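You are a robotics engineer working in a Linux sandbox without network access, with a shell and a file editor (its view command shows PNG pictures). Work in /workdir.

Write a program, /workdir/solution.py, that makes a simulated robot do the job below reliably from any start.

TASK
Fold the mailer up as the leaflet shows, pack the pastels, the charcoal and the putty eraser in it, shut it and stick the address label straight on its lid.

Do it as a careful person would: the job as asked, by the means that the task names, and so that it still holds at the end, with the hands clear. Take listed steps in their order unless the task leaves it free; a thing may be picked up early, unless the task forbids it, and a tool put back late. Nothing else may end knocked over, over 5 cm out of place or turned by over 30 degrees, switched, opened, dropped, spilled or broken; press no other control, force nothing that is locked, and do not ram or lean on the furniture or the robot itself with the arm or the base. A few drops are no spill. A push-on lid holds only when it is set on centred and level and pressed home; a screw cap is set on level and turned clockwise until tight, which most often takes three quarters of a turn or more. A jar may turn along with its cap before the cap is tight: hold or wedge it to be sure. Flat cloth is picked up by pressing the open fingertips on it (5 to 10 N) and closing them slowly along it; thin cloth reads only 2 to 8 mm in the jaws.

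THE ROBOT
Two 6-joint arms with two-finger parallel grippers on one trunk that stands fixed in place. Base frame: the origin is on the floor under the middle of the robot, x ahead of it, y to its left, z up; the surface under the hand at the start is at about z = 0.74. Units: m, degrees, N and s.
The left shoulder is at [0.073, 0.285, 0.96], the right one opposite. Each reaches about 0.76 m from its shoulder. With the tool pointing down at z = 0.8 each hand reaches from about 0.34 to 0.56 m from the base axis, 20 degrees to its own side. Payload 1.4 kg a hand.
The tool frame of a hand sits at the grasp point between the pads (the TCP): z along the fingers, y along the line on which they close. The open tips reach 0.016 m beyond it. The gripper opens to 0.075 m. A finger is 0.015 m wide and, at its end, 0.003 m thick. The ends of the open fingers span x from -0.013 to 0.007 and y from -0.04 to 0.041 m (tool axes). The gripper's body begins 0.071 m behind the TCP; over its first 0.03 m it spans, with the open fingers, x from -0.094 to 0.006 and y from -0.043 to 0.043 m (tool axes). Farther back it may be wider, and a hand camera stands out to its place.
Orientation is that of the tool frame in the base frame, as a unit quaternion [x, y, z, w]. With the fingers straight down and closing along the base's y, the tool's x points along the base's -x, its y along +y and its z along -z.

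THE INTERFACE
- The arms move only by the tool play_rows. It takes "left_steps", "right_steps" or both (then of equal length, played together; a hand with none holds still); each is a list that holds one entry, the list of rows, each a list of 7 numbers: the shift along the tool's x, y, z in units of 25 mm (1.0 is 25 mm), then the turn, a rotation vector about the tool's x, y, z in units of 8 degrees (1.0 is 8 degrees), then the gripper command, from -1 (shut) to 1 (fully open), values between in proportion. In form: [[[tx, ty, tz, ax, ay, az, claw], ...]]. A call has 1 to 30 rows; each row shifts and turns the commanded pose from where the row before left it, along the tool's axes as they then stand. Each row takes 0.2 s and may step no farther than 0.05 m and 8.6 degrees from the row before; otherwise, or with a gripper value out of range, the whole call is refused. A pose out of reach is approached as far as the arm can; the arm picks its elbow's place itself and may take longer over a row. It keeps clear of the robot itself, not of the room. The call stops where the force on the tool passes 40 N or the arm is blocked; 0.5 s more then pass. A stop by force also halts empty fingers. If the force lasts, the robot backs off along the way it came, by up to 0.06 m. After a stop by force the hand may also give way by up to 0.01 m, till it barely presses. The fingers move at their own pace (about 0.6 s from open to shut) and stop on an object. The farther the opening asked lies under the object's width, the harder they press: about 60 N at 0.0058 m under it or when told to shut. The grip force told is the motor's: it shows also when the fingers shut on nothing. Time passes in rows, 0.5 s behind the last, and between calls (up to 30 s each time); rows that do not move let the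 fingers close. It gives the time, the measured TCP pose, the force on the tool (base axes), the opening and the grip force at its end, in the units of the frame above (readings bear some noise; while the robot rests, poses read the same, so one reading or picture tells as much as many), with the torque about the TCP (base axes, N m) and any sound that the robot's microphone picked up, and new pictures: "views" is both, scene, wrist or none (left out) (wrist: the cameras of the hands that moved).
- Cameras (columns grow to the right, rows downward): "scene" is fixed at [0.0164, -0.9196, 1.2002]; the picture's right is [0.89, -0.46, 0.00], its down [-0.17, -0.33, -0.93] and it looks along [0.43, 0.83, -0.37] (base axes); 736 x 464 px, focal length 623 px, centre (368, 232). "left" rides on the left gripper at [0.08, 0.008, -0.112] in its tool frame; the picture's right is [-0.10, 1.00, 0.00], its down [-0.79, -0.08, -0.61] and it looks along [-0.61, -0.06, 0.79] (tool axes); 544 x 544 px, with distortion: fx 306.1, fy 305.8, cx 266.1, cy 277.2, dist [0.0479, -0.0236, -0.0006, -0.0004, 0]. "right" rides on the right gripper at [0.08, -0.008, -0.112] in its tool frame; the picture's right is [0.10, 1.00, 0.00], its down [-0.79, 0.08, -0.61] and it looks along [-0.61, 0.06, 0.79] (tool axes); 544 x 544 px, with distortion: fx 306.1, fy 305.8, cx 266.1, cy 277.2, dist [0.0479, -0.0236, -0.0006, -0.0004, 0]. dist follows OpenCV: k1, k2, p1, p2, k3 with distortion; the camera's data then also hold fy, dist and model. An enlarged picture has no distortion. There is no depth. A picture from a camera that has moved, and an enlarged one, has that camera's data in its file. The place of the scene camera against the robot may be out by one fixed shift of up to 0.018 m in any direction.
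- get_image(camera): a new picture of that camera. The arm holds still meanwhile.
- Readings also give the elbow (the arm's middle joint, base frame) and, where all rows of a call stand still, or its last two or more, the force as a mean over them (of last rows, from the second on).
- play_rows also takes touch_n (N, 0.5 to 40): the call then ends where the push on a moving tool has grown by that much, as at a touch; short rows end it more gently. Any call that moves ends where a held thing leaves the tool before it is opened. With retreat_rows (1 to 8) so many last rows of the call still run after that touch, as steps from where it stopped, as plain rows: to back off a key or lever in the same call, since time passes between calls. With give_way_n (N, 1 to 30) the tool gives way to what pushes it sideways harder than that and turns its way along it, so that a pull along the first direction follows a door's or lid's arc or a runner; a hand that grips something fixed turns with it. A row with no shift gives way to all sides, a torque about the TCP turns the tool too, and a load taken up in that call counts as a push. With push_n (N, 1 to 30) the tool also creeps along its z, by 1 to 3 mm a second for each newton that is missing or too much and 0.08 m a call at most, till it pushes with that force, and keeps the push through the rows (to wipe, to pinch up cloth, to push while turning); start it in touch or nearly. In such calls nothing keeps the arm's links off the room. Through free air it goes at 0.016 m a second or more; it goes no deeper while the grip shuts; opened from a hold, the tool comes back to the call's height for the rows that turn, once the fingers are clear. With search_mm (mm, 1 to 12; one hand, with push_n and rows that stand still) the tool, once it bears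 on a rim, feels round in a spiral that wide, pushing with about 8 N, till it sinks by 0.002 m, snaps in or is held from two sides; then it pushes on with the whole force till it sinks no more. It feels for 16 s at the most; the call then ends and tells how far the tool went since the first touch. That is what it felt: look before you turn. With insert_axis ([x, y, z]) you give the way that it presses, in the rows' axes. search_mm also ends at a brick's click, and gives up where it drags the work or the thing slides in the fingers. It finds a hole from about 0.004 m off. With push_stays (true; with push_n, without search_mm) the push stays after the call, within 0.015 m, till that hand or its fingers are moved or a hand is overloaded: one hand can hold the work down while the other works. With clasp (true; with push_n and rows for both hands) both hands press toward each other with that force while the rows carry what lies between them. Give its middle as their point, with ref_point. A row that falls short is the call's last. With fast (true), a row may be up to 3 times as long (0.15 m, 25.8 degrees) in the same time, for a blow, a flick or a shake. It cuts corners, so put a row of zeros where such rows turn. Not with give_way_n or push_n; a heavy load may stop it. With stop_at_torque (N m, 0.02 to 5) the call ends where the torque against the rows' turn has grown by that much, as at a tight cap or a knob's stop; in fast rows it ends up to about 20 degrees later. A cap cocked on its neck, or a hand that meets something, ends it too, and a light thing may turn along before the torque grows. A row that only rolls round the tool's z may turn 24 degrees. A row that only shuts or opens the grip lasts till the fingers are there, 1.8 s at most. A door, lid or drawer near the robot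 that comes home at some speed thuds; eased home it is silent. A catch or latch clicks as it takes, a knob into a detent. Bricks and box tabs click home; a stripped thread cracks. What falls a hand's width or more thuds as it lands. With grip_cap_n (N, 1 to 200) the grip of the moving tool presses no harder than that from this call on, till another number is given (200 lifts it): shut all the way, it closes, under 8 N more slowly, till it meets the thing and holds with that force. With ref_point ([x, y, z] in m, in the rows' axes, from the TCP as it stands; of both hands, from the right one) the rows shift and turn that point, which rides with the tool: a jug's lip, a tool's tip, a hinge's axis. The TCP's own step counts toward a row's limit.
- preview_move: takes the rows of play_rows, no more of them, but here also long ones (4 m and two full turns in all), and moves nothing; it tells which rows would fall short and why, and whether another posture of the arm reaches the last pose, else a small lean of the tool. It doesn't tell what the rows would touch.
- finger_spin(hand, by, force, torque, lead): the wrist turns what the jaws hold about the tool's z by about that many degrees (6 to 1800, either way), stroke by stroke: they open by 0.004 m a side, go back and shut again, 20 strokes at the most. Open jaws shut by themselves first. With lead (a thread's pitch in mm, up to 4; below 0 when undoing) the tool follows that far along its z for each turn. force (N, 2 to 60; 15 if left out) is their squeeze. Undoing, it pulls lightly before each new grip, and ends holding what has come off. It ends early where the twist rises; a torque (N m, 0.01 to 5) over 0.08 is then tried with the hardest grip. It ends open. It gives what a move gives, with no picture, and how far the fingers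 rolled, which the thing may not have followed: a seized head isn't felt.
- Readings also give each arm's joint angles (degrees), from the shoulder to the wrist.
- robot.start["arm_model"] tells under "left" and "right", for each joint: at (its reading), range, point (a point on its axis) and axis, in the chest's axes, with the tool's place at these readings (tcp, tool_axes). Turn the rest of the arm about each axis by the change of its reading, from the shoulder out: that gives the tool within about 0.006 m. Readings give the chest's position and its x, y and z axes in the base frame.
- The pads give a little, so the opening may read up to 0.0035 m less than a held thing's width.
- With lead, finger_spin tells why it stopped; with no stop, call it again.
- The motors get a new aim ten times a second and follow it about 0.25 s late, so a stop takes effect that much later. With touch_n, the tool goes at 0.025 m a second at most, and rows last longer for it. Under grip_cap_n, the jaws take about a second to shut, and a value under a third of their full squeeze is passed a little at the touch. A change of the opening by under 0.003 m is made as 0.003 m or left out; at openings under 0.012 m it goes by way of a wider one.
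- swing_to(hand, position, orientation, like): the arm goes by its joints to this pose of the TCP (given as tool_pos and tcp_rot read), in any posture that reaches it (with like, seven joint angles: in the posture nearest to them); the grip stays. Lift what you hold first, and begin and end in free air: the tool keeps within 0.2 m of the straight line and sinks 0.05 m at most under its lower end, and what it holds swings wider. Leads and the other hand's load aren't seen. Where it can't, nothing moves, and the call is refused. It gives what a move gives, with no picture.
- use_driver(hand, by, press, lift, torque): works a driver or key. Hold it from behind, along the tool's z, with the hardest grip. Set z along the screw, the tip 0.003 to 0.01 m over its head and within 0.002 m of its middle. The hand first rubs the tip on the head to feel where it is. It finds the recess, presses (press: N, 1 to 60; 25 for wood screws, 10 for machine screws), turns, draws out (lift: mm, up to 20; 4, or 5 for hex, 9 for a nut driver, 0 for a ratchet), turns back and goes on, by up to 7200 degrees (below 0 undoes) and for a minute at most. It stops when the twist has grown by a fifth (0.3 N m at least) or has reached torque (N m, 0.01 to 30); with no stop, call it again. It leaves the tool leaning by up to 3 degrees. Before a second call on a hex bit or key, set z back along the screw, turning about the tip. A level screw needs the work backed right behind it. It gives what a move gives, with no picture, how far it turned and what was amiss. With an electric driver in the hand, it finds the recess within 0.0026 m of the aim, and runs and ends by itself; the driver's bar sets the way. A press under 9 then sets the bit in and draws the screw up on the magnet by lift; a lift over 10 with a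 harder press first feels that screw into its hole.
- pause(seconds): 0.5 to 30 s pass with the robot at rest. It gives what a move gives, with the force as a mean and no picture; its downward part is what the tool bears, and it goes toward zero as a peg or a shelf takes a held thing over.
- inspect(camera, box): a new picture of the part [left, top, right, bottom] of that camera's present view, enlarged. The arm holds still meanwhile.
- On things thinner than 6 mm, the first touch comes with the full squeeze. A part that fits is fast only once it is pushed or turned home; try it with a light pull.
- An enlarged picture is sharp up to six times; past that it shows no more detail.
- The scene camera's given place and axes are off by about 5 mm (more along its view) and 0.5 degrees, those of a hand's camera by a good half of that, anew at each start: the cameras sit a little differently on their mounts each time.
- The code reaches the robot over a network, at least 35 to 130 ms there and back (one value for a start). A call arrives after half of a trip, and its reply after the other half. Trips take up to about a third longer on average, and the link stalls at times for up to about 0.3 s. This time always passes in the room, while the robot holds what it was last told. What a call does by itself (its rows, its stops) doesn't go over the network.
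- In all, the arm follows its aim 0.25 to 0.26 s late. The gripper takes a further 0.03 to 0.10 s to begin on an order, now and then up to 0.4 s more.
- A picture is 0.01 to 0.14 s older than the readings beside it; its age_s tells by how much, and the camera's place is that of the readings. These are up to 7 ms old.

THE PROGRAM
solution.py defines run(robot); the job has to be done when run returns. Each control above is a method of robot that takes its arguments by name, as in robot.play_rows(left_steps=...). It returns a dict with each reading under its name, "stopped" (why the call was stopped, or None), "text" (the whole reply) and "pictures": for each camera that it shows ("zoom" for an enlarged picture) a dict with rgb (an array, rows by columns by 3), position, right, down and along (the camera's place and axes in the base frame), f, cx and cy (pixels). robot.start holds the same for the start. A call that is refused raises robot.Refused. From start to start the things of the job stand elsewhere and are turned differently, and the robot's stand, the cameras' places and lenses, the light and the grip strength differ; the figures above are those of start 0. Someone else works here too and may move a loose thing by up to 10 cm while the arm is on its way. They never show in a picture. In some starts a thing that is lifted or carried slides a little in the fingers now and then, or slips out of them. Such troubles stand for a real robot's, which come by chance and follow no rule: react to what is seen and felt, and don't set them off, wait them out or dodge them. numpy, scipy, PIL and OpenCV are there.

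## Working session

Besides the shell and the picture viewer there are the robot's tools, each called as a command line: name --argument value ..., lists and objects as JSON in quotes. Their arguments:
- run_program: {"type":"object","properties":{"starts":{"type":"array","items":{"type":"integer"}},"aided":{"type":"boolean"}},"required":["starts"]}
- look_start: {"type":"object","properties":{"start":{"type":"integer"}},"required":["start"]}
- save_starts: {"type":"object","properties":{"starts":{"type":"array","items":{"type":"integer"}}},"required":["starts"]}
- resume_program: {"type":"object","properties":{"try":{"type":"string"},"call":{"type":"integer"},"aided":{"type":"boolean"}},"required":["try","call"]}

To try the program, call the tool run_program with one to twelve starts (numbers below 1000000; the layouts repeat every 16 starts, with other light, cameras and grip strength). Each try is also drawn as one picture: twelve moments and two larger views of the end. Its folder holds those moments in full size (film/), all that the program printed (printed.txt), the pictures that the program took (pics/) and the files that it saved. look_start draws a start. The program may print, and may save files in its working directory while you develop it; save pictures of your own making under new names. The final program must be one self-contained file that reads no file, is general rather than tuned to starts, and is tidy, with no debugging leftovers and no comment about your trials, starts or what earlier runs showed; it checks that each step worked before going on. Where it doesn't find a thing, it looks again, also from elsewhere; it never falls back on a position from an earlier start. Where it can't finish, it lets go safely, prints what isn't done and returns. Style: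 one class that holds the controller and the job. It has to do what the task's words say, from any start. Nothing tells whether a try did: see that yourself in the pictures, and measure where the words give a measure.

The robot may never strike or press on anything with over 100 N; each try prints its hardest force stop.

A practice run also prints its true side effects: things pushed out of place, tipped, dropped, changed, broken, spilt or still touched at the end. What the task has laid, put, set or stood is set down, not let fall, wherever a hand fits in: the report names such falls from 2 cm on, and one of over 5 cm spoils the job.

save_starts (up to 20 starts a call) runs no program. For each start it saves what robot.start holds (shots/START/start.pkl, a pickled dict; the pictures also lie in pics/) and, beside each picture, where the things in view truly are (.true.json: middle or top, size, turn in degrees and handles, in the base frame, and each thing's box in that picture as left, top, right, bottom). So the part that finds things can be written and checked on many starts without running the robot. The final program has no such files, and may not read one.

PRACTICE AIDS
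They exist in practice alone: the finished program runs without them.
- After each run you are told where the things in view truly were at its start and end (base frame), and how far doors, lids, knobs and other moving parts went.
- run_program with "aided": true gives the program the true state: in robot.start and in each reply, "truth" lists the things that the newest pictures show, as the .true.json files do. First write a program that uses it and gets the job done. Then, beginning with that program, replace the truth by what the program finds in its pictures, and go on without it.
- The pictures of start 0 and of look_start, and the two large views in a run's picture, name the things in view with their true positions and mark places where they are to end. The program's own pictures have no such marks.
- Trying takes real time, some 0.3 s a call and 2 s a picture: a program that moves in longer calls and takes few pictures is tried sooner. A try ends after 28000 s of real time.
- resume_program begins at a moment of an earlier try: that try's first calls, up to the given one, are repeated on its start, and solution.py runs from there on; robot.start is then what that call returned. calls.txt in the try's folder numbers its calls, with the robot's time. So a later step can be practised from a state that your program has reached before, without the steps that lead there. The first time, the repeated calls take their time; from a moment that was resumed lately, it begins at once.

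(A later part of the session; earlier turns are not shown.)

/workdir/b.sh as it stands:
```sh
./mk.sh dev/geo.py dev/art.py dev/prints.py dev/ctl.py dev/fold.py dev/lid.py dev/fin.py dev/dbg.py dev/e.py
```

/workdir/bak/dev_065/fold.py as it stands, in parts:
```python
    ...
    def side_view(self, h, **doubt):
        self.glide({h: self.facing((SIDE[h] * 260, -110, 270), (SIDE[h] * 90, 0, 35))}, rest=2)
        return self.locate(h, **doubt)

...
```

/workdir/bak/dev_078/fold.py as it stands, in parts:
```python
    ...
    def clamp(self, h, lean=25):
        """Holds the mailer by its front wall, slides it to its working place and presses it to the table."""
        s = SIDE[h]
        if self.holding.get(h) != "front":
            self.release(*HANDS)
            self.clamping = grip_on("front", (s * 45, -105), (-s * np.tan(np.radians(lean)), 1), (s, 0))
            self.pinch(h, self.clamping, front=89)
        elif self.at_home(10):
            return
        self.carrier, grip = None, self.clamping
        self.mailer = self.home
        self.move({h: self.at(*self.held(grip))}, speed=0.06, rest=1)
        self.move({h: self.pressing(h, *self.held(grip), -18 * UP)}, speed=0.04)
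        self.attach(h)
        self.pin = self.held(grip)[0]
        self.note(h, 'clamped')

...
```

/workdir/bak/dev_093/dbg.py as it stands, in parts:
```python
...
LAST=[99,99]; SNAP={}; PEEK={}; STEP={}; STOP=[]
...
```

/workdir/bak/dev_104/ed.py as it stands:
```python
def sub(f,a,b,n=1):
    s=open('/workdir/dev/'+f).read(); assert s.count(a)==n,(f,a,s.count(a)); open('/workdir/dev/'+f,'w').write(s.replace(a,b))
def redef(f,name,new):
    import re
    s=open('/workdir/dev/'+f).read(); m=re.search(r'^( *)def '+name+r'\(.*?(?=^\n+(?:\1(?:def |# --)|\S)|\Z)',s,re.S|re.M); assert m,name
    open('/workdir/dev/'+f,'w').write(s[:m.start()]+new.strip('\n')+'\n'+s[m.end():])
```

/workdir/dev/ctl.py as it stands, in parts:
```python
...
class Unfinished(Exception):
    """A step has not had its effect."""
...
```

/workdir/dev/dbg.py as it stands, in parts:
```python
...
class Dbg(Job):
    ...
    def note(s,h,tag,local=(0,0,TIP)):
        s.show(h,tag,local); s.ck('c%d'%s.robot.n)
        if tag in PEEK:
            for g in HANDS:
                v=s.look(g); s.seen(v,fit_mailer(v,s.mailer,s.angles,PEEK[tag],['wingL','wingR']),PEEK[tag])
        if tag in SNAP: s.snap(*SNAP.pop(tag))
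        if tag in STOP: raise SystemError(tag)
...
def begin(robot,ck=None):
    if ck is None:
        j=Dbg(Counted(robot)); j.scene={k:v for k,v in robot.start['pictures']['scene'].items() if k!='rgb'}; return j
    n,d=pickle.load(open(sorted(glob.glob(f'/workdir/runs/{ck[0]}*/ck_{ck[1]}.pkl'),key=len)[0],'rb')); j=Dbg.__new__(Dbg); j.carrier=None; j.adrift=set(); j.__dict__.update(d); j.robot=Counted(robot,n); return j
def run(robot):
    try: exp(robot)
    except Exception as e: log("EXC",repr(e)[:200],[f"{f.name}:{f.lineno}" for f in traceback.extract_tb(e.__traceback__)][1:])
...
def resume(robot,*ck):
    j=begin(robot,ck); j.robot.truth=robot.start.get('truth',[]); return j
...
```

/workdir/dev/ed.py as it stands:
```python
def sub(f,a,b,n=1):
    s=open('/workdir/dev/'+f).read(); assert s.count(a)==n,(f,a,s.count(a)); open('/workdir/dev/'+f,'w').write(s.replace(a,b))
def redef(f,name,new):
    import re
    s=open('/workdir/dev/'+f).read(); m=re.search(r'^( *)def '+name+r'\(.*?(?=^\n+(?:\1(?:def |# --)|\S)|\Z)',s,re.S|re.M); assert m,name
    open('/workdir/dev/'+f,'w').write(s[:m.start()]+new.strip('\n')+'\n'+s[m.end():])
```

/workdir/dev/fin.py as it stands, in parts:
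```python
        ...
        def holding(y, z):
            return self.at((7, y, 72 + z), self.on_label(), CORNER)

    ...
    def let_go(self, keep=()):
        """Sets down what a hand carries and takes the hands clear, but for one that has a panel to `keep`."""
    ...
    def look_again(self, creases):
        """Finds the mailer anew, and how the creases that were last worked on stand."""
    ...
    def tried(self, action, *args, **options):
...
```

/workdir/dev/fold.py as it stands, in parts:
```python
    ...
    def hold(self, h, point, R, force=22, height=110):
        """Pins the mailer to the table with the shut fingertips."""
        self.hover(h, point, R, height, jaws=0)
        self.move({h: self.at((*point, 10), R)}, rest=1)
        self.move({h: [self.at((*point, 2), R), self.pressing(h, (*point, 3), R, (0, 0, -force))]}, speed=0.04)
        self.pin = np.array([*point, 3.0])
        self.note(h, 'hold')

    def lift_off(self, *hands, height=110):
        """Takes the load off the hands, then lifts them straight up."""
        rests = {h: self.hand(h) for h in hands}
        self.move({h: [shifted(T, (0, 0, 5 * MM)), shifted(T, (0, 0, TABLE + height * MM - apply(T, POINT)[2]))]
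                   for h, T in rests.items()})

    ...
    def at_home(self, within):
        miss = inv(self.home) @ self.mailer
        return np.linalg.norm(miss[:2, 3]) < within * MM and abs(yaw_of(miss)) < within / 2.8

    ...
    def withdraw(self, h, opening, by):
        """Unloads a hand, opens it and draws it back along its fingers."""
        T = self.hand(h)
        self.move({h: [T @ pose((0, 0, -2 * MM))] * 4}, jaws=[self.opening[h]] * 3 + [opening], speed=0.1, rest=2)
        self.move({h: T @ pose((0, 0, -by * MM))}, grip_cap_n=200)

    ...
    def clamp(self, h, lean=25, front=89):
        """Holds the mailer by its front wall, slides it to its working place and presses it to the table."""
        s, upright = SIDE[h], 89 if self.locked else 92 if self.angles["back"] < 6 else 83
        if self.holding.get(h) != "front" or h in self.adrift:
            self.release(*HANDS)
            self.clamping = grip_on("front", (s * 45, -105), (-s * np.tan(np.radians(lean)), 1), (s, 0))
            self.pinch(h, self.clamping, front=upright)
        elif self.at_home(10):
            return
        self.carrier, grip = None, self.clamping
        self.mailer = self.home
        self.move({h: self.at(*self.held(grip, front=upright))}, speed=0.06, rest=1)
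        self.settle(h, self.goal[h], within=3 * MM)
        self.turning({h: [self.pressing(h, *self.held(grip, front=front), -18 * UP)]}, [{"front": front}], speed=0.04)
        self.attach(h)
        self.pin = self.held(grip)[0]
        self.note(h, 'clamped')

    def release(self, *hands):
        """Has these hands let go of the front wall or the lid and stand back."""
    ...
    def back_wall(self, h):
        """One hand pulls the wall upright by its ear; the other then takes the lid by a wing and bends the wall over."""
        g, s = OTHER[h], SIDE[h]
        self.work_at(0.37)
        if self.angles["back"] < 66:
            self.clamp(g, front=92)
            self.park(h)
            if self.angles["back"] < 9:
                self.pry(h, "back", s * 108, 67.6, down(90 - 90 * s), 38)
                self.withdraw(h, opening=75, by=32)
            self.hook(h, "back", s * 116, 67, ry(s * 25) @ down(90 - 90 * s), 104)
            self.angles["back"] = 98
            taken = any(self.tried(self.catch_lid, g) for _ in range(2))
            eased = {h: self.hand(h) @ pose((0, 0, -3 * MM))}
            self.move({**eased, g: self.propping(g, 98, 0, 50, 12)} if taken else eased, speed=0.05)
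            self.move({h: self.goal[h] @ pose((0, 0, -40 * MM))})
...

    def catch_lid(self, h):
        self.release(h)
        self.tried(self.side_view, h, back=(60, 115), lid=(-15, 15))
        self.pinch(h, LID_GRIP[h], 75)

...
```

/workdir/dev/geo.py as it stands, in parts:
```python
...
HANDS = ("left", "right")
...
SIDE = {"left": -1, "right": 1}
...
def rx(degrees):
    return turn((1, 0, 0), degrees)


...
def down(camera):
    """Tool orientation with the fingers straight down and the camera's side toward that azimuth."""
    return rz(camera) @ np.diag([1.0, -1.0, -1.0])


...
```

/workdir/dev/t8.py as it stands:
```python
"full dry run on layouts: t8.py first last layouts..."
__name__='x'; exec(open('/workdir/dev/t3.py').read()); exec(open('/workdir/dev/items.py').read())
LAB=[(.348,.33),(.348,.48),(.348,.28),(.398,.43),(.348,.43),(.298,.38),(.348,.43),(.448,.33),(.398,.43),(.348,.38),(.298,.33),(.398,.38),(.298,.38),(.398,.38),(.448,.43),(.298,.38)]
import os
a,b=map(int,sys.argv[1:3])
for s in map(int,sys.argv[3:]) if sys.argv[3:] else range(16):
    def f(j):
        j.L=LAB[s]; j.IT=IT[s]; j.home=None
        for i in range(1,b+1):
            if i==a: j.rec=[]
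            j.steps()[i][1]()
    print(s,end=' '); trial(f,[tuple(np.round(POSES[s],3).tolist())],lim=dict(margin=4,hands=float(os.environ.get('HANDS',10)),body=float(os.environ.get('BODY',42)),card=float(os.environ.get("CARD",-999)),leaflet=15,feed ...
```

```bash
cd /workdir && python3 - <<'EOF'
exec(open('dev/ed.py').read())
sub('fold.py',"s, upright = SIDE[h], 89 if self.locked else 92 if self.angles[\"back\"] < 6 else 83\n","s, upright = SIDE[h], 89 if self.locked else 92\n")
sub('fold.py','''if self.holding.get(h) != "front" or h in self.adrift:''','''if self.holding.get(h) != "front":''')
sub('fold.py','''        elif self.at_home(10):
            return
        self.carrier, grip''','''        elif self.at_home(10) and h not in self.adrift:
            return
        self.carrier, grip''')
sub('fold.py','''        if self.angles["back"] < 66:
''','''        if self.angles["back"] < 66:
            if self.angles["back"] > 6 and g not in self.holding:
                self.level_floor(g)
''')
sub('fold.py','''    def catch_lid(self, h):
''','''    def level_floor(self, h):
        """Tips a blank that has rocked over its back crease onto its floor again."""
        self.hold(h, (0, 5), rx(5) @ down(-90), force=5, height=125)
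        self.lift_off(h, height=150)
        self.side_view(h, back=(0, 70))

    def catch_lid(self, h):
''')
EOF
cat > dev/e.py <<'EOF'
def exp(robot):
    j=resume(robot,'105_start95','c156'); LAST[:]=6,3
    j.withdraw("left",opening=75,by=32); j.note('left','withdrawn')
    j.adrift.update(HANDS); j.let_go(()); j.look_again(["back","lid"]); j.note('right','released')
    catch=j.catch_lid
    def miss(h):
        j.release(h); raise Unfinished('test')
    j.catch_lid=miss; LAST[1]=9
    j.tried(j.back_wall,'left'); del j.catch_lid
    j.let_go(("front","lid")); j.look_again(["back","lid"]); j.note('left','dropped'); LAST[1]=3
    j.run(5)
EOF
./b.sh
```

```text
built
```

resume_program --try "105_start95" --call 156 --aided true

```text
start 95: the program ran to its end; ended at 587 s after 79 calls; force stops 0; side effects: kit mailer lid is still touched; kit mailer right dust is still touched; picture: runs/109_start95/film.png
truly, at the start (base frame, m): mailer middle [0.332, 0.062, 0.741], turned -100.0 degrees; pastels middle [0.384, -0.338, 0.757], turned -84.0 degrees; mailer inside top [0.336, 0.062, 0.743], turned -100.0 degrees; charcoal middle [0.309, -0.342, 0.756], turned -90.0 degrees; putty eraser middle [0.245, -0.356, 0.756], turned -79.0 degrees; label middle [0.298, 0.38, 0.815], turned -90.0 degrees; mailer right inner wall middle [0.294, -0.145, 0.741], turned to 0.0 degrees (shut 90.0, open 0.0); mailer right wall top middle [0.301, -0.108, 0.741], turned to 0.0 degrees (shut 90.0, open 0.0); mailer front wall middle [0.24, 0.08, 0.741], turned to 0.0 degrees (shut 90.0, open 0.0); mailer right outer wall middle [0.308, -0.069, 0.741], turned to -0.0 degrees (shut 90.0, open 0.0); mailer right back ear middle [0.402, -0.074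, 0.741], turned to 0.0 degrees (shut 90.0, open 0.0); mailer right front ear middle [0.219, -0.04, 0.741], turned to -0.0 degrees (shut 90.0, open 0.0); mailer left front ear middle [0.263, 0.199, 0.741], turned to -0.0 degrees (shut 90.0, open 0.0); mailer left outer wall middle [0.357, 0.194, 0.741], turned to -0.0 degrees (shut 90.0, open 0.0); picking board middle [0.319, -0.342, 0.744], turned -87.0 degrees; mailer back wall middle [0.425, 0.045, 0.741], turned to -0.0 degrees (shut 90.0, open 0.0)
truly, at the end (base frame, m): mailer middle [0.365, 0.03, 0.742], turned -91.0 degrees; pastels middle [0.384, -0.338, 0.757], turned -84.0 degrees; mailer inside top [0.369, 0.03, 0.743], turned -91.0 degrees; charcoal middle [0.309, -0.342, 0.756], turned -90.0 degrees; putty eraser middle [0.245, -0.356, 0.756], turned -79.0 degrees; label middle [0.298, 0.38, 0.815], turned -90.0 degrees; mailer right lid wing middle [0.439, -0.084, 0.864], turned to 1.3 degrees (shut 90.0, open 0.0); mailer lid middle [0.441, 0.029, 0.864], turned to -33.3 degrees (shut 90.0, open 0.0); mailer right back ear middle [0.423, -0.091, 0.776], turned to -10.1 degrees (shut 90.0, open 0.0); mailer tuck flap middle [0.481, 0.029, 0.943], turned to -1.2 degrees (shut 90.0, open 0.0); mailer back wall middle [0.42, 0.03, 0.777], turned to 97.1 degrees (shut 90.0, open 0.0); mailer right front ear middle [0.331, -0.066, 0.776], turned to 85.6 degrees (shut 90.0, open 0.0); mailer right outer wall middle [0.364, -0.104, 0.742], turned to 0.0 degrees (shut 90.0, open 0.0); mailer right wall top middle [0.363, -0.143, 0.742], turned to 0.1 degrees (shut 90.0, open 0.0); mailer front wall middle [0.306, 0.031, 0.777], turned to 89.8 degrees (shut 90.0, open 0.0); mailer right inner wall middle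 [0.363, -0.181, 0.742], turned to 0.0 degrees (shut 90.0, open 0.0)
truly, parts that move: mailer right inner wall turns from 90 (shut) to 0 (open) degrees: 0 at the start, 0 to 0 on the way, 0 at the end; mailer right wall top turns from 90 (shut) to 0 (open) degrees: 0 at the start, 0 to 0.2 on the way, 0.1 at the end; mailer front wall turns from 90 (shut) to 0 (open) degrees: 0 at the start, 0 to 92.3 on the way, 89.8 at the end; mailer right outer wall turns from 90 (shut) to 0 (open) degrees: -0 at the start, -1.1 to 0.2 on the way, 0 at the end; mailer right back ear turns from 90 (shut) to 0 (open) degrees: 0 at the start, -22.4 to 0.6 on the way, -10.1 at the end; mailer right front ear turns from 90 (shut) to 0 (open) degrees: -0 at the start, -0 to 86.1 on the way, 85.6 at the end; mailer left front ear turns from 90 (shut) to 0 (open) degrees: -0 at the start, -0 to 86.3 on the way, 84.2 at the end; mailer left outer wall turns from 90 (shut) to 0 (open) degrees: -0 at the start, -0 to 3.5 on the way, 0 at the end
Trouble: test
Trouble: test
Trouble: the lid can't be caught
```

```bash
cd /workdir; cut -c1-200 runs/109_start95/log.txt
```

```text
158 withdrawn l p -107.5,71.8,43.7 d 2,-4,-2 F 1,2,-2 g75 M(0.372,0.034,0.742,-89.0,t0) back=12 bearL=0 fearL=84
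169 SEE r 0.65/308 mv 0.7,6.7,0.9 err 2,-2,0 front=79(88) back=-3 lid=3 fearL=88(84)
169 released r p 152.9,-50.7,188.8 d -1,1,-0 F -2,4,1 g35 M(0.373,0.034,0.753,-89.0,t11) 
173 pinched r p 41.9,-58.4,49.0 d 3,1,-1 F 2,-3,2 g2 M(0.378,0.038,0.753,-89.0,t10) front=82
175 clamped r p 57.6,-63.1,37.2 d 9,-3,-3 F 1,1,2 g2 M(0.369,0.019,0.748,-90.0,t4) back=12 front=92 outerL=4
178 SEE l 0.76/103 mv 11.4,-5.1,0.7 err 1,-8,1 outerL=0(4)
183 SEE l 0.46/205 mv -2.7,-0.9,-1.2 err -2,-9,-0 back=12 lid=2(-2) fearR=82(86) outerL=0(4)
187 behind l p -116.5,129.2,5.8 d 1,1,-3 F -0,-1,1 g0 bearL=2 lid=-2
188 hooked 8 l p -116.7,60.2,60.4 d -23,-51,-61 F -0,6,14 g0 M(0.361,0.017,0.747,-89.0,t3) back=88 bearL=9 outerL=3
189 hooked -4 l p -116.0,48.5,61.4 d -24,-51,-62 F -0,8,14 g0 M(0.361,0.018,0.748,-89.0,t2) back=98 outerL=1 topL=1
192 TROUBLE test ['miss:2159']
192 TROUBLE test ['miss:2159']
196 TROUBLE the lid can't be caught ['back_wall:1364', 'require:707']
198 SEE r 0.93/425 mv 10.4,-24.9,11.1 err -0,-6,0 back=49 lid=-0
198 dropped l p -332.0,36.1,219.7 d 1,-0,-1 F 1,-4,-2 g0 M(0.335,0.007,0.741,-79.0,t0) back=49 lid=-0 wingR=-1
===== 5 fold up the back wall call 198 t 483.0 11:53:47
201 hold r p 0.5,3.5,2.0 d 2,1,-2 F 1,-1,1 g0 bearL=1 outerL=0
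204 SEE r 0.94/396 mv -1.2,-1.6,0.1 err -2,-8,0 back=49
208 pinched r p 42.8,-57.9,48.1 d 2,0,-1 F 1,-1,1 g3 M(0.334,0.007,0.742,-79.0,t0) 
211 clamped r p 46.2,-59.2,45.3 d 20,-7,-11 F 0,0,22 g3 M(0.373,0.029,0.741,-90.0,t0) back=47
214 SEE l 0.73/154 mv 3.5,-2.6,0.3 err 2,-9,0 back=46
219 behind l p -116.7,114.1,39.1 d 1,-1,-1 F -0,-1,3 g0 back=45
220 hooked -1 l p -113.2,51.0,58.7 d -22,-50,-59 F 0,2,17 g0 back=101 bearL=5
225 SEE r 0.82/292 mv -5.5,1.3,0.3 err -3,-8,1 back=101 lid=-1 bearL=0(6)
228 pinched r p 76.3,33.6,126.1 d -0,2,-2 F 0,1,3 g2 M(0.373,0.029,0.743,-90.0,t1) bearL=6 outerL=1 tuck=-1
232 has it r p 76.0,24.0,118.9 d 17,-24,-20 F 2,-0,14 g2 M(0.371,0.031,0.741,-90.0,t0) back=109 lid=-14 wingR=-0
234 bent r p 79.1,-24.0,91.0 d 21,-27,-25 F 3,0,12 g2 M(0.365,0.028,0.741,-90.0,t0) back=146 bearR=-22 front=90 lid=-42
235 propped r p 77.5,62.5,117.6 d 16,3,-16 F 1,-5,6 g2 M(0.365,0.03,0.742,-91.0,t0) back=97 bearR=-10 lid=-33 wingR=1
===== 6 roll in one side call 235 t 586.7 11:56:34
EXC SystemError('last') ['exp:2163', 'run:2016', 'starting:2061']
```

```bash
cd /workdir && python3 - <<'EOF'
exec(open('dev/ed.py').read())
sub('fold.py','''if self.angles["back"] > 6 and g not in self.holding:''','''if g not in self.holding:''')
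sub('fold.py','''"""Tips a blank that has rocked over its back crease onto its floor again."""''','''"""Presses the floor to the table, as a blank with a bent back crease may rock over onto its lid."""''')
EOF
cat > dev/e.py <<'EOF'
def exp(robot):
    LAST[:]=99,8; begin(robot).run()
EOF
./b.sh; python3 dev/t8.py 1 17 0 7 2>&1 | cut -c1-250
```

```text
built
0 (0.307, -0.049, -68.116)
   body 42 drag:477<slide_home<square_up l
   body 36 drag:478<slide_home<square_up l
   body 36 drag:487<slide_home<square_up l
   body 32 pry:535<front_wall r
   body 35 jaws:310<pry<front_wall r
   body 36 pry:543<front_wall r
   body 40 fold:620<front_wall r
   body 34 pry:543<raise_side<side_wall<side r
   body 34 withdraw:599<raise_side<side_wall<side r
   body 34 withdraw:600<raise_side<side_wall<side r
   body 31 feel_down:1171<take_hold<put_in<pack r
   body 31 feel_down:1172<take_hold<put_in<pack r
   body 34 take_hold:1184<put_in<pack r
   body 34 jaws:310<take_hold<put_in<pack r
   hands 2 shut:1133 
   feeder 5 take_label:1301<stick_label l
7 (0.454, -0.063, -57.168)
   body 32 pry:535<front_wall r
   body 35 jaws:310<pry<front_wall r
   body 36 pry:543<front_wall r
   body 40 fold:620<front_wall r
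   body 34 pry:543<raise_side<side_wall<side r
   body 34 withdraw:599<raise_side<side_wall<side r
   body 34 withdraw:600<raise_side<side_wall<side r
   margin 3 put_in:1227<pack r[-19  66  28  85  82 -91]
   hands 2 shut:1133 
   feeder 5 take_label:1301<stick_label l
```

run_program --starts '[112,113,114,115,116,117,118,119,122,123,125,127]' --aided true

```text
start 112: the program ran to its end; ended at 1410 s after 595 calls; force stops 0; side effects: none; picture: runs/110_start112/film.png
truly, at the start (base frame, m): mailer middle [0.307, -0.049, 0.741], turned -68.0 degrees; pastels middle [0.428, -0.384, 0.757], turned -81.0 degrees; mailer inside top [0.311, -0.048, 0.743], turned -68.0 degrees; charcoal middle [0.354, -0.392, 0.756], turned -87.0 degrees; putty eraser middle [0.291, -0.409, 0.756], turned -76.0 degrees; label middle [0.348, 0.33, 0.815], turned -90.0 degrees; picking board middle [0.364, -0.391, 0.744], turned -84.0 degrees; mailer left outer wall middle [0.257, 0.075, 0.741], turned to -0.0 degrees (shut 90.0, open 0.0); mailer front wall middle [0.22, -0.084, 0.741], turned to 0.0 degrees (shut 90.0, open 0.0); mailer left front ear middle [0.175, 0.029, 0.741], turned to -0.0 degrees (shut 90.0, open 0.0); mailer left wall top middle [0.243, 0.111, 0.741], turned to 0.0 degrees (shut 90.0, open 0.0); mailer back wall middle [0.395, -0.014, 0.741], turned to -0.0 degrees (shut 90.0, open 0.0); mailer left back ear middle [0.348, 0.098, 0.741], turned to 0.0 degrees (shut 90.0, open 0.0); mailer left inner wall middle [0.229, 0.147, 0.741], turned to 0.0 degrees (shut 90.0, open 0.0); mailer right inner wall middle [0.386, -0.245, 0.741], turned to 0.0 degrees (shut 90.0, open 0.0); mailer right wall top middle [0.371, -0.21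, 0.741], turned to 0.0 degrees (shut 90.0, open 0.0)
truly, at the end (base frame, m): mailer middle [0.388, 0.046, 0.741], turned -104.0 degrees; label middle [0.389, 0.046, 0.812], turned -104.0 degrees; label feeder middle [0.374, 0.33, 0.777], turned -90.0 degrees; picking board middle [0.364, -0.391, 0.744], turned -84.0 degrees; mailer left wall top middle [0.412, 0.138, 0.813], turned to 88.6 degrees (shut 90.0, open 0.0); mailer left front ear middle [0.38, 0.146, 0.776], turned to 89.5 degrees (shut 90.0, open 0.0); folded orange t-shirt middle [0.372, 0.535, 0.771], turned -89.0 degrees; mailer left outer wall middle [0.413, 0.142, 0.777], turned to 89.6 degrees (shut 90.0, open 0.0); folded orange t-shirt middle [0.381, 0.528, 0.75], turned -91.0 degrees; mailer left lid wing middle [0.411, 0.131, 0.784], turned to 89.2 degrees (shut 90.0, open 0.0); mailer left inner wall middle [0.411, 0.135, 0.778], turned to 90.8 degrees (shut 90.0, open 0.0); mailer right wall top middle [0.365, -0.046, 0.813], turned to 86.7 degrees (shut 90.0, open 0.0); mailer front wall middle [0.331, 0.061, 0.777], turned to 89.4 degrees (shut 90.0, open 0.0); mailer lid middle [0.389, 0.046, 0.81], turned to 91.4 degrees (shut 90.0, open 0.0); mailer leaflet middle [0.63, -0.385, 0.873], turned -90.0 degrees; mailer right outer wall middle [0.364, -0.049, 0.777], turned to 89.6 degrees (shut 90.0, open 0.0)
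truly, parts that move: mailer left outer wall turns from 90 (shut) to 0 (open) degrees: -0 at the start, -0 to 90.3 on the way, 89.6 at the end; mailer front wall turns from 90 (shut) to 0 (open) degrees: 0 at the start, 0 to 154 on the way, 89.4 at the end; mailer left front ear turns from 90 (shut) to 0 (open) degrees: -0 at the start, -54.8 to 144.9 on the way, 89.5 at the end; mailer left wall top turns from 90 (shut) to 0 (open) degrees: 0 at the start, -0.1 to 99.3 on the way, 88.6 at the end; mailer back wall turns from 90 (shut) to 0 (open) degrees: -0 at the start, -0 to 145 on the way, 90.9 at the end; mailer left back ear turns from 90 (shut) to 0 (open) degrees: 0 at the start, -20.5 to 149.7 on the way, 89.5 at the end; mailer left inner wall turns from 90 (shut) to 0 (open) degrees: 0 at the start, 0 to 106.6 on the way, 90.8 at the end; mailer right inner wall turns from 90 (shut) to 0 (open) degrees: 0 at the start, 0 to 112.2 on the way, 92.7 at the end
The mailer is folded, packed, shut and labelled.

start 113: the program ran to its end; ended at 1354 s after 590 calls; force stops 0; side effects: none; picture: runs/110_start113/film.png
truly, at the start (base frame, m): mailer middle [0.401, 0.117, 0.741], turned -88.0 degrees; pastels middle [0.435, -0.28, 0.757], turned -111.0 degrees; mailer inside top [0.405, 0.117, 0.743], turned -88.0 degrees; charcoal middle [0.366, -0.25, 0.756], turned -117.0 degrees; putty eraser middle [0.304, -0.233, 0.756], turned -106.0 degrees; label middle [0.348, 0.48, 0.815], turned -90.0 degrees; mailer front wall middle [0.307, 0.114, 0.741], turned to 0.0 degrees (shut 90.0, open 0.0); mailer left front ear middle [0.304, 0.235, 0.741], turned to -0.0 degrees (shut 90.0, open 0.0); mailer right front ear middle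 [0.313, -0.007, 0.741], turned to -0.0 degrees (shut 90.0, open 0.0); mailer left outer wall middle [0.396, 0.251, 0.741], turned to -0.0 degrees (shut 90.0, open 0.0); mailer right outer wall middle [0.406, -0.017, 0.741], turned to -0.0 degrees (shut 90.0, open 0.0); mailer back wall middle [0.496, 0.121, 0.741], turned to -0.0 degrees (shut 90.0, open 0.0); mailer left wall top middle [0.395, 0.29, 0.741], turned to 0.0 degrees (shut 90.0, open 0.0); mailer right wall top middle [0.408, -0.055, 0.741], turned to 0.0 degrees (shut 90.0, open 0.0); mailer left back ear middle [0.49, 0.242, 0.741], turned to 0.0 degrees (shut 90.0, open 0.0); mailer right back ear middle [0.499, -0.001, 0.741], turned to 0.0 degrees (shut 90.0, open 0.0)
truly, at the end (base frame, m): label middle [0.394, 0.037, 0.812], turned -102.0 degrees; picking board middle [0.376, -0.254, 0.744], turned -114.0 degrees; label feeder middle [0.374, 0.48, 0.777], turned -90.0 degrees; mailer left wall top middle [0.415, 0.134, 0.813], turned to 87.5 degrees (shut 90.0, open 0.0); mailer left outer wall middle [0.416, 0.137, 0.777], turned to 89.6 degrees (shut 90.0, open 0.0); mailer right wall top middle [0.372, -0.052, 0.813], turned to 89.2 degrees (shut 90.0, open 0.0); mailer front wall middle [0.336, 0.055, 0.777], turned to 89.4 degrees (shut 90.0, open 0.0); mailer lid middle [0.394, 0.041, 0.81], turned to 91.5 degrees (shut 90.0, open 0.0); mailer right outer wall middle [0.371, -0.055, 0.777], turned to 89.6 degrees (shut 90.0, open 0.0); mailer right inner wall middle [0.373, -0.048, 0.778], turned to 90.2 degrees (shut 90.0, open 0.0); mailer right lid wing middle [0.376, -0.044, 0.784], turned to 89.2 degrees (shut 90.0, open 0.0); mailer leaflet middle [0.629, -0.235, 0.873], turned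 -90.0 degrees; mailer back wall middle [0.451, 0.028, 0.777], turned to 90.8 degrees (shut 90.0, open 0.0); folded orange t-shirt middle [0.372, 0.685, 0.771], turned -89.0 degrees; folded orange t-shirt middle [0.381, 0.678, 0.75], turned -91.0 degrees
truly, parts that move: mailer front wall turns from 90 (shut) to 0 (open) degrees: 0 at the start, 0 to 153.1 on the way, 89.4 at the end; mailer left front ear turns from 90 (shut) to 0 (open) degrees: -0 at the start, -51.7 to 151.5 on the way, 89.5 at the end; mailer right front ear turns from 90 (shut) to 0 (open) degrees: -0 at the start, -51.7 to 136.5 on the way, 89.5 at the end; mailer left outer wall turns from 90 (shut) to 0 (open) degrees: -0 at the start, -0.1 to 90 on the way, 89.6 at the end; mailer right outer wall turns from 90 (shut) to 0 (open) degrees: -0 at the start, -0 to 90 on the way, 89.6 at the end; mailer back wall turns from 90 (shut) to 0 (open) degrees: -0 at the start, -0 to 143.6 on the way, 90.8 at the end; mailer left wall top turns from 90 (shut) to 0 (open) degrees: 0 at the start, -0.4 to 98.3 on the way, 87.5 at the end; mailer right wall top turns from 90 (shut) to 0 (open) degrees: 0 at the start, -0.4 to 96 on the way, 89.2 at the end
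Trouble: the fingers don't hold the putty eraser
The mailer is folded, packed, shut and labelled.

start 114: the program ran to its end; ended at 1555 s after 707 calls; force stops 1, the hardest at 62 N; side effects: none; picture: runs/110_start114/film.png
truly, at the start (base frame, m): mailer middle [0.336, -0.048, 0.741], turned -62.0 degrees; pastels middle [0.386, -0.415, 0.757], turned -84.0 degrees; mailer inside top [0.34, -0.046, 0.743], turned -62.0 degrees; charcoal middle [0.311, -0.418, 0.756], turned -90.0 degrees; putty eraser middle [0.248, -0.431, 0.756], turned -79.0 degrees; label middle [0.348, 0.28, 0.815], turned -90.0 degrees; mailer front wall middle [0.253, -0.093, 0.741], turned to 0.0 degrees (shut 90.0, open 0.0); mailer left front ear middle [0.197, 0.015, 0.741], turned to -0.0 degrees (shut 90.0, open 0.0); mailer left outer wall middle [0.273, 0.07, 0.741], turned to -0.0 degrees (shut 90.0, open 0.0); mailer left wall top middle [0.254, 0.104, 0.741], turned to 0.0 degrees (shut 90.0, open 0.0); mailer back wall middle [0.42, -0.003, 0.741], turned to -0.0 degrees (shut 90.0, open 0.0); mailer left back ear middle [0.361, 0.103, 0.741], turned to 0.0 degrees (shut 90.0, open 0.0); mailer left inner wall middle [0.236, 0.138, 0.741], turned to 0.0 degrees (shut 90.0, open 0.0); picking board middle [0.321, -0.418, 0.744], turned -87.0 degrees; mailer right front ear middle [0.312, -0.199, 0.741], turned to -0.0 degrees (shut 90.0, open 0.0); mailer right outer wall middle [0.4, -0.166, 0.741], turned to -0.0 degrees (shut 90.0, open 0.0)
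truly, at the end (base frame, m): mailer middle [0.379, 0.053, 0.741], turned -103.0 degrees; label middle [0.376, 0.04, 0.812], turned -103.0 degrees; label feeder middle [0.374, 0.28, 0.777], turned -90.0 degrees; picking board middle [0.322, -0.419, 0.744], turned -87.0 degrees; folded orange t-shirt middle [0.372, 0.485, 0.771], turned -89.0 degrees; mailer left wall top middle [0.4, 0.146, 0.813], turned to 87.8 degrees (shut 90.0, open 0.0); folded orange t-shirt middle [0.381, 0.478, 0.75], turned -91.0 degrees; mailer left front ear middle [0.368, 0.153, 0.776], turned to 89.5 degrees (shut 90.0, open 0.0); mailer left outer wall middle [0.401, 0.149, 0.777], turned to 89.6 degrees (shut 90.0, open 0.0); mailer left lid wing middle [0.4, 0.138, 0.784], turned to 89.2 degrees (shut 90.0, open 0.0); mailer left inner wall middle [0.399, 0.142, 0.778], turned to 91.6 degrees (shut 90.0, open 0.0); mailer lid middle [0.379, 0.053, 0.81], turned to 91.5 degrees (shut 90.0, open 0.0); mailer front wall middle [0.321, 0.066, 0.777], turned to 89.4 degrees (shut 90.0, open 0.0); mailer right wall top middle [0.358, -0.04, 0.813], turned to 87.0 degrees (shut 90.0, open 0.0); mailer leaflet middle [0.629, -0.435, 0.873], turned -90.0 degrees; mailer right outer wall middle [0.357, -0.043, 0.777], turned to 89.6 degrees (shut 90.0, open 0.0)
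truly, parts that move: mailer front wall turns from 90 (shut) to 0 (open) degrees: 0 at the start, 0 to 152.9 on the way, 89.4 at the end; mailer left front ear turns from 90 (shut) to 0 (open) degrees: -0 at the start, -51.1 to 140.9 on the way, 89.5 at the end; mailer left outer wall turns from 90 (shut) to 0 (open) degrees: -0 at the start, -0 to 90.3 on the way, 89.6 at the end; mailer left wall top turns from 90 (shut) to 0 (open) degrees: 0 at the start, -0.1 to 99.1 on the way, 87.8 at the end; mailer back wall turns from 90 (shut) to 0 (open) degrees: -0 at the start, -0 to 144.2 on the way, 90.8 at the end; mailer left back ear turns from 90 (shut) to 0 (open) degrees: 0 at the start, -18.4 to 155.2 on the way, 89.5 at the end; mailer left inner wall turns from 90 (shut) to 0 (open) degrees: 0 at the start, 0 to 107.8 on the way, 91.6 at the end; mailer right front ear turns from 90 (shut) to 0 (open) degrees: -0 at the start, -51.1 to 149.7 on the way, 89.5 at the end
Trouble: stopped in row 14 (right hand): the force on the tool passed its limit at 62 N (the readings are from after the stop); the commanded pose is now the measured one
Trouble: the front wall doesn't stand
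Trouble: the back flap can't be lifted
Trouble: the fingers don't hold the putty eraser
The mailer is folded, packed, shut and labelled.

start 115: the program ran to its end; ended at 229 s after 112 calls; force stops 4, the hardest at 46 N; side effects: none; picture: runs/110_start115/film.png
truly, at the start (base frame, m): mailer middle [0.345, 0.098, 0.741], turned -106.0 degrees; pastels middle [0.501, -0.347, 0.757], turned -96.0 degrees; mailer inside top [0.349, 0.097, 0.743], turned -106.0 degrees; charcoal middle [0.427, -0.336, 0.756], turned -102.0 degrees; putty eraser middle [0.362, -0.336, 0.756], turned -91.0 degrees; label middle [0.398, 0.43, 0.815], turned -90.0 degrees; picking board middle [0.437, -0.337, 0.744], turned -99.0 degrees; mailer right inner wall middle [0.286, -0.105, 0.741], turned to 0.0 degrees (shut 90.0, open 0.0); mailer front wall middle [0.255, 0.124, 0.741], turned to 0.0 degrees (shut 90.0, open 0.0); mailer right wall top middle [0.297, -0.068, 0.741], turned to 0.0 degrees (shut 90.0, open 0.0); mailer right front ear middle [0.222, 0.007, 0.741], turned to -0.0 degrees (shut 90.0, open 0.0); mailer right back ear middle [0.401, -0.045, 0.741], turned to 0.0 degrees (shut 90.0, open 0.0); mailer right outer wall middle [0.308, -0.031, 0.741], turned to -0.0 degrees (shut 90.0, open 0.0); mailer right lid wing middle [0.493, -0.064, 0.741], turned to 0.0 degrees (shut 90.0, open 0.0); mailer left front ear middle [0.29, 0.24, 0.741], turned to -0.0 degrees (shut 90.0, open 0.0); mailer back wall middle [0.436, 0.071, 0.741], turned to -0.0 degrees (shut 90.0, open 0.0)
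truly, at the end (base frame, m): mailer middle [0.364, 0.085, 0.742], turned -92.0 degrees; pastels middle [0.501, -0.347, 0.757], turned -96.0 degrees; mailer inside top [0.368, 0.085, 0.743], turned -92.0 degrees; charcoal middle [0.427, -0.336, 0.756], turned -102.0 degrees; putty eraser middle [0.362, -0.336, 0.756], turned -91.0 degrees; label middle [0.398, 0.43, 0.815], turned -90.0 degrees; mailer right wall top middle [0.358, -0.088, 0.742], turned to 0.2 degrees (shut 90.0, open 0.0); mailer right outer wall middle [0.359, -0.049, 0.742], turned to -0.0 degrees (shut 90.0, open 0.0); mailer right inner wall middle [0.357, -0.126, 0.742], turned to 0.0 degrees (shut 90.0, open 0.0); mailer right front ear middle [0.266, -0.033, 0.742], turned to 0.0 degrees (shut 90.0, open 0.0); mailer left inner wall middle [0.371, 0.296, 0.742], turned to 0.0 degrees (shut 90.0, open 0.0); label feeder middle [0.424, 0.43, 0.777], turned -90.0 degrees; mailer right back ear middle [0.453, -0.04, 0.742], turned to 0.0 degrees (shut 90.0, open 0.0); mailer left wall top middle [0.37, 0.258, 0.742], turned to 0.1 degrees (shut 90.0, open 0.0); mailer left outer wall middle [0.368, 0.219, 0.742], turned to 0.0 degrees (shut 90.0, open 0.0); mailer front wall middle [0.27, 0.088, 0.742], turned to 0.0 degrees (shut 90.0, open 0.0)
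truly, parts that move: mailer right inner wall turns from 90 (shut) to 0 (open) degrees: 0 at the start, 0 to 0 on the way, 0 at the end; mailer front wall turns from 90 (shut) to 0 (open) degrees: 0 at the start, 0 to 0 on the way, 0 at the end; mailer right wall top turns from 90 (shut) to 0 (open) degrees: 0 at the start, 0 to 0.2 on the way, 0.2 at the end; mailer right front ear turns from 90 (shut) to 0 (open) degrees: -0 at the start, -0 to -0 on the way, 0 at the end; mailer right back ear turns from 90 (shut) to 0 (open) degrees: 0 at the start, 0 to 0 on the way, 0 at the end; mailer right outer wall turns from 90 (shut) to 0 (open) degrees: -0 at the start, -0 to -0 on the way, -0 at the end; mailer right lid wing turns from 90 (shut) to 0 (open) degrees: 0 at the start, 0 to 0 on the way, 0 at the end; mailer left front ear turns from 90 (shut) to 0 (open) degrees: -0 at the start, -0 to 0.1 on the way, 0.1 at the end
Trouble: stopped in row 11 (left hand): the force on the tool passed its limit at 46 N (the readings are from after the stop); the commanded pose is now the measured one
Trouble: stopped in row 11 (left hand): the force on the tool passed its limit at 45 N (the readings are from after the stop); the commanded pose is now the measured one
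Trouble: stopped in row 11 (left hand): the force on the tool passed its limit at 44 N (the readings are from after the stop); the commanded pose is now the measured one
Trouble: stopped in row 11 (left hand): the force on the tool passed its limit at 43 N (the readings are from after the stop); the commanded pose is now the measured one
Not done: fold up the front wall; fold in one front ear; fold in the other front ear; fold up the back wall; roll in one side; roll in the other side; set the mailer ready; pack the charcoal; pack the pastels; pack the putty eraser; fold the tuck flap; fold the right wing; fold the left wing; shut the lid; lay the label on the lid; press the label on

start 116: the program ran to its end; ended at 1429 s after 625 calls; force stops 2, the hardest at 40 N; side effects: none; picture: runs/110_start116/film.png
truly, at the start (base frame, m): mailer middle [0.277, 0.12, 0.741], turned -95.0 degrees; pastels middle [0.418, -0.348, 0.757], turned -107.0 degrees; mailer inside top [0.281, 0.12, 0.743], turned -95.0 degrees; charcoal middle [0.347, -0.323, 0.756], turned -113.0 degrees; putty eraser middle [0.283, -0.311, 0.756], turned -102.0 degrees; label middle [0.348, 0.43, 0.815], turned -90.0 degrees; mailer back wall middle [0.371, 0.111, 0.741], turned to -0.0 degrees (shut 90.0, open 0.0); mailer right back ear middle [0.359, -0.009, 0.741], turned to 0.0 degrees (shut 90.0, open 0.0); mailer right inner wall middle [0.257, -0.09, 0.741], turned to 0.0 degrees (shut 90.0, open 0.0); mailer front wall middle [0.183, 0.129, 0.741], turned to -0.0 degrees (shut 90.0, open 0.0); mailer left back ear middle [0.381, 0.232, 0.741], turned to 0.0 degrees (shut 90.0, open 0.0); mailer right outer wall middle [0.265, -0.013, 0.741], turned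 to -0.0 degrees (shut 90.0, open 0.0); mailer left outer wall middle [0.29, 0.254, 0.741], turned to -0.0 degrees (shut 90.0, open 0.0); mailer lid middle [0.464, 0.103, 0.741], turned to -0.0 degrees (shut 90.0, open 0.0); mailer right wall top middle [0.261, -0.052, 0.741], turned to 0.0 degrees (shut 90.0, open 0.0); mailer right front ear middle [0.173, 0.008, 0.741], turned to -0.0 degrees (shut 90.0, open 0.0)
truly, at the end (base frame, m): label middle [0.399, 0.047, 0.812], turned -102.0 degrees; label feeder middle [0.374, 0.43, 0.777], turned -90.0 degrees; picking board middle [0.356, -0.326, 0.744], turned -110.0 degrees; mailer left wall top middle [0.419, 0.139, 0.813], turned to 87.2 degrees (shut 90.0, open 0.0); mailer left inner wall middle [0.419, 0.135, 0.778], turned to 92.2 degrees (shut 90.0, open 0.0); mailer right wall top middle [0.379, -0.047, 0.812], turned to 90.8 degrees (shut 90.0, open 0.0); mailer leaflet middle [0.629, -0.285, 0.873], turned -90.0 degrees; mailer front wall middle [0.341, 0.059, 0.777], turned to 89.4 degrees (shut 90.0, open 0.0); mailer lid middle [0.4, 0.046, 0.81], turned to 91.5 degrees (shut 90.0, open 0.0); mailer right outer wall middle [0.378, -0.05, 0.777], turned to 89.6 degrees (shut 90.0, open 0.0); mailer right lid wing middle [0.382, -0.04, 0.784], turned to 89.2 degrees (shut 90.0, open 0.0); folded orange t-shirt middle [0.372, 0.635, 0.771], turned -89.0 degrees; folded orange t-shirt middle [0.381, 0.628, 0.75], turned -91.0 degrees; mailer back wall middle [0.456, 0.033, 0.777], turned to 90.8 degrees (shut 90.0, open 0.0)
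truly, parts that move: mailer back wall turns from 90 (shut) to 0 (open) degrees: -0 at the start, -0 to 147.9 on the way, 90.8 at the end; mailer right back ear turns from 90 (shut) to 0 (open) degrees: 0 at the start, -27.8 to 138.8 on the way, 89.5 at the end; mailer right inner wall turns from 90 (shut) to 0 (open) degrees: 0 at the start, 0 to 105.6 on the way, 88.6 at the end; mailer front wall turns from 90 (shut) to 0 (open) degrees: -0 at the start, -0 to 153.7 on the way, 89.4 at the end; mailer left back ear turns from 90 (shut) to 0 (open) degrees: 0 at the start, -13.5 to 138.9 on the way, 89.5 at the end; mailer right outer wall turns from 90 (shut) to 0 (open) degrees: -0 at the start, -0 to 90.2 on the way, 89.6 at the end; mailer left outer wall turns from 90 (shut) to 0 (open) degrees: -0 at the start, -0.4 to 90.1 on the way, 89.6 at the end; mailer lid turns from 90 (shut) to 0 (open) degrees: -0 at the start, -45 to 91.5 on the way, 91.5 at the end
Trouble: stopped in row 8 (left hand): the force on the tool passed its limit at 40 N (the readings are from after the stop); the commanded pose is now the measured one
Trouble: stopped in row 4 (left hand): the force on the tool passed its limit at 40 N (the readings are from after the stop); the commanded pose is now the measured one
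The mailer is folded, packed, shut and labelled.

start 117: the program ran to its end; ended at 1406 s after 605 calls; force stops 0; side effects: none; picture: runs/110_start117/film.png
truly, at the start (base frame, m): mailer middle [0.252, 0.032, 0.741], turned -72.0 degrees; pastels middle [0.391, -0.285, 0.757], turned -67.0 degrees; mailer inside top [0.256, 0.033, 0.743], turned -72.0 degrees; charcoal middle [0.32, -0.311, 0.756], turned -73.0 degrees; putty eraser middle [0.263, -0.342, 0.756], turned -62.0 degrees; label middle [0.298, 0.38, 0.815], turned -90.0 degrees; mailer back wall middle [0.342, 0.062, 0.741], turned to -0.0 degrees (shut 90.0, open 0.0); mailer front wall middle [0.162, 0.002, 0.741], turned to -0.0 degrees (shut 90.0, open 0.0); mailer right outer wall middle [0.294, -0.095, 0.741], turned to -0.0 degrees (shut 90.0, open 0.0); mailer right back ear middle [0.378, -0.054, 0.741], turned to 0.0 degrees (shut 90.0, open 0.0); mailer right inner wall middle [0.318, -0.168, 0.741], turned to 0.0 degrees (shut 90.0, open 0.0); mailer right wall top middle [0.306, -0.132, 0.741], turned to 0.0 degrees (shut 90.0, open 0.0); mailer right front ear middle [0.202, -0.112, 0.741], turned to -0.0 degrees (shut 90.0, open 0.0); mailer left outer wall middle [0.21, 0.159, 0.741], turned to -0.0 degrees (shut 90.0, open 0.0); mailer left back ear middle [0.302, 0.177, 0.741], turned to 0.0 degrees (shut 90.0, open 0.0); mailer lid middle [0.43, 0.091, 0.741], turned to -0.0 degrees (shut 90.0, open 0.0)
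truly, at the end (base frame, m): mailer middle [0.386, 0.05, 0.741], turned -104.0 degrees; label middle [0.383, 0.039, 0.812], turned -104.0 degrees; label feeder middle [0.324, 0.38, 0.777], turned -90.0 degrees; picking board middle [0.336, -0.325, 0.744], turned -78.0 degrees; mailer left wall top middle [0.409, 0.143, 0.813], turned to 84.7 degrees (shut 90.0, open 0.0); mailer left front ear middle [0.377, 0.15, 0.776], turned to 89.5 degrees (shut 90.0, open 0.0); mailer left outer wall middle [0.41, 0.146, 0.777], turned to 89.6 degrees (shut 90.0, open 0.0); mailer left lid wing middle [0.409, 0.135, 0.784], turned to 89.2 degrees (shut 90.0, open 0.0); mailer left inner wall middle [0.408, 0.139, 0.778], turned to 94.7 degrees (shut 90.0, open 0.0); mailer leaflet middle [0.588, -0.331, 0.873], turned -92.0 degrees; folded orange t-shirt middle [0.322, 0.585, 0.771], turned -89.0 degrees; folded orange t-shirt middle [0.331, 0.578, 0.75], turned -91.0 degrees; mailer front wall middle [0.329, 0.064, 0.777], turned to 89.4 degrees (shut 90.0, open 0.0); mailer right wall top middle [0.363, -0.042, 0.813], turned to 90.3 degrees (shut 90.0, open 0.0); mailer lid middle [0.387, 0.05, 0.81], turned to 91.5 degrees (shut 90.0, open 0.0); mailer right outer wall middle [0.363, -0.045, 0.777], turned to 89.6 degrees (shut 90.0, open 0.0)
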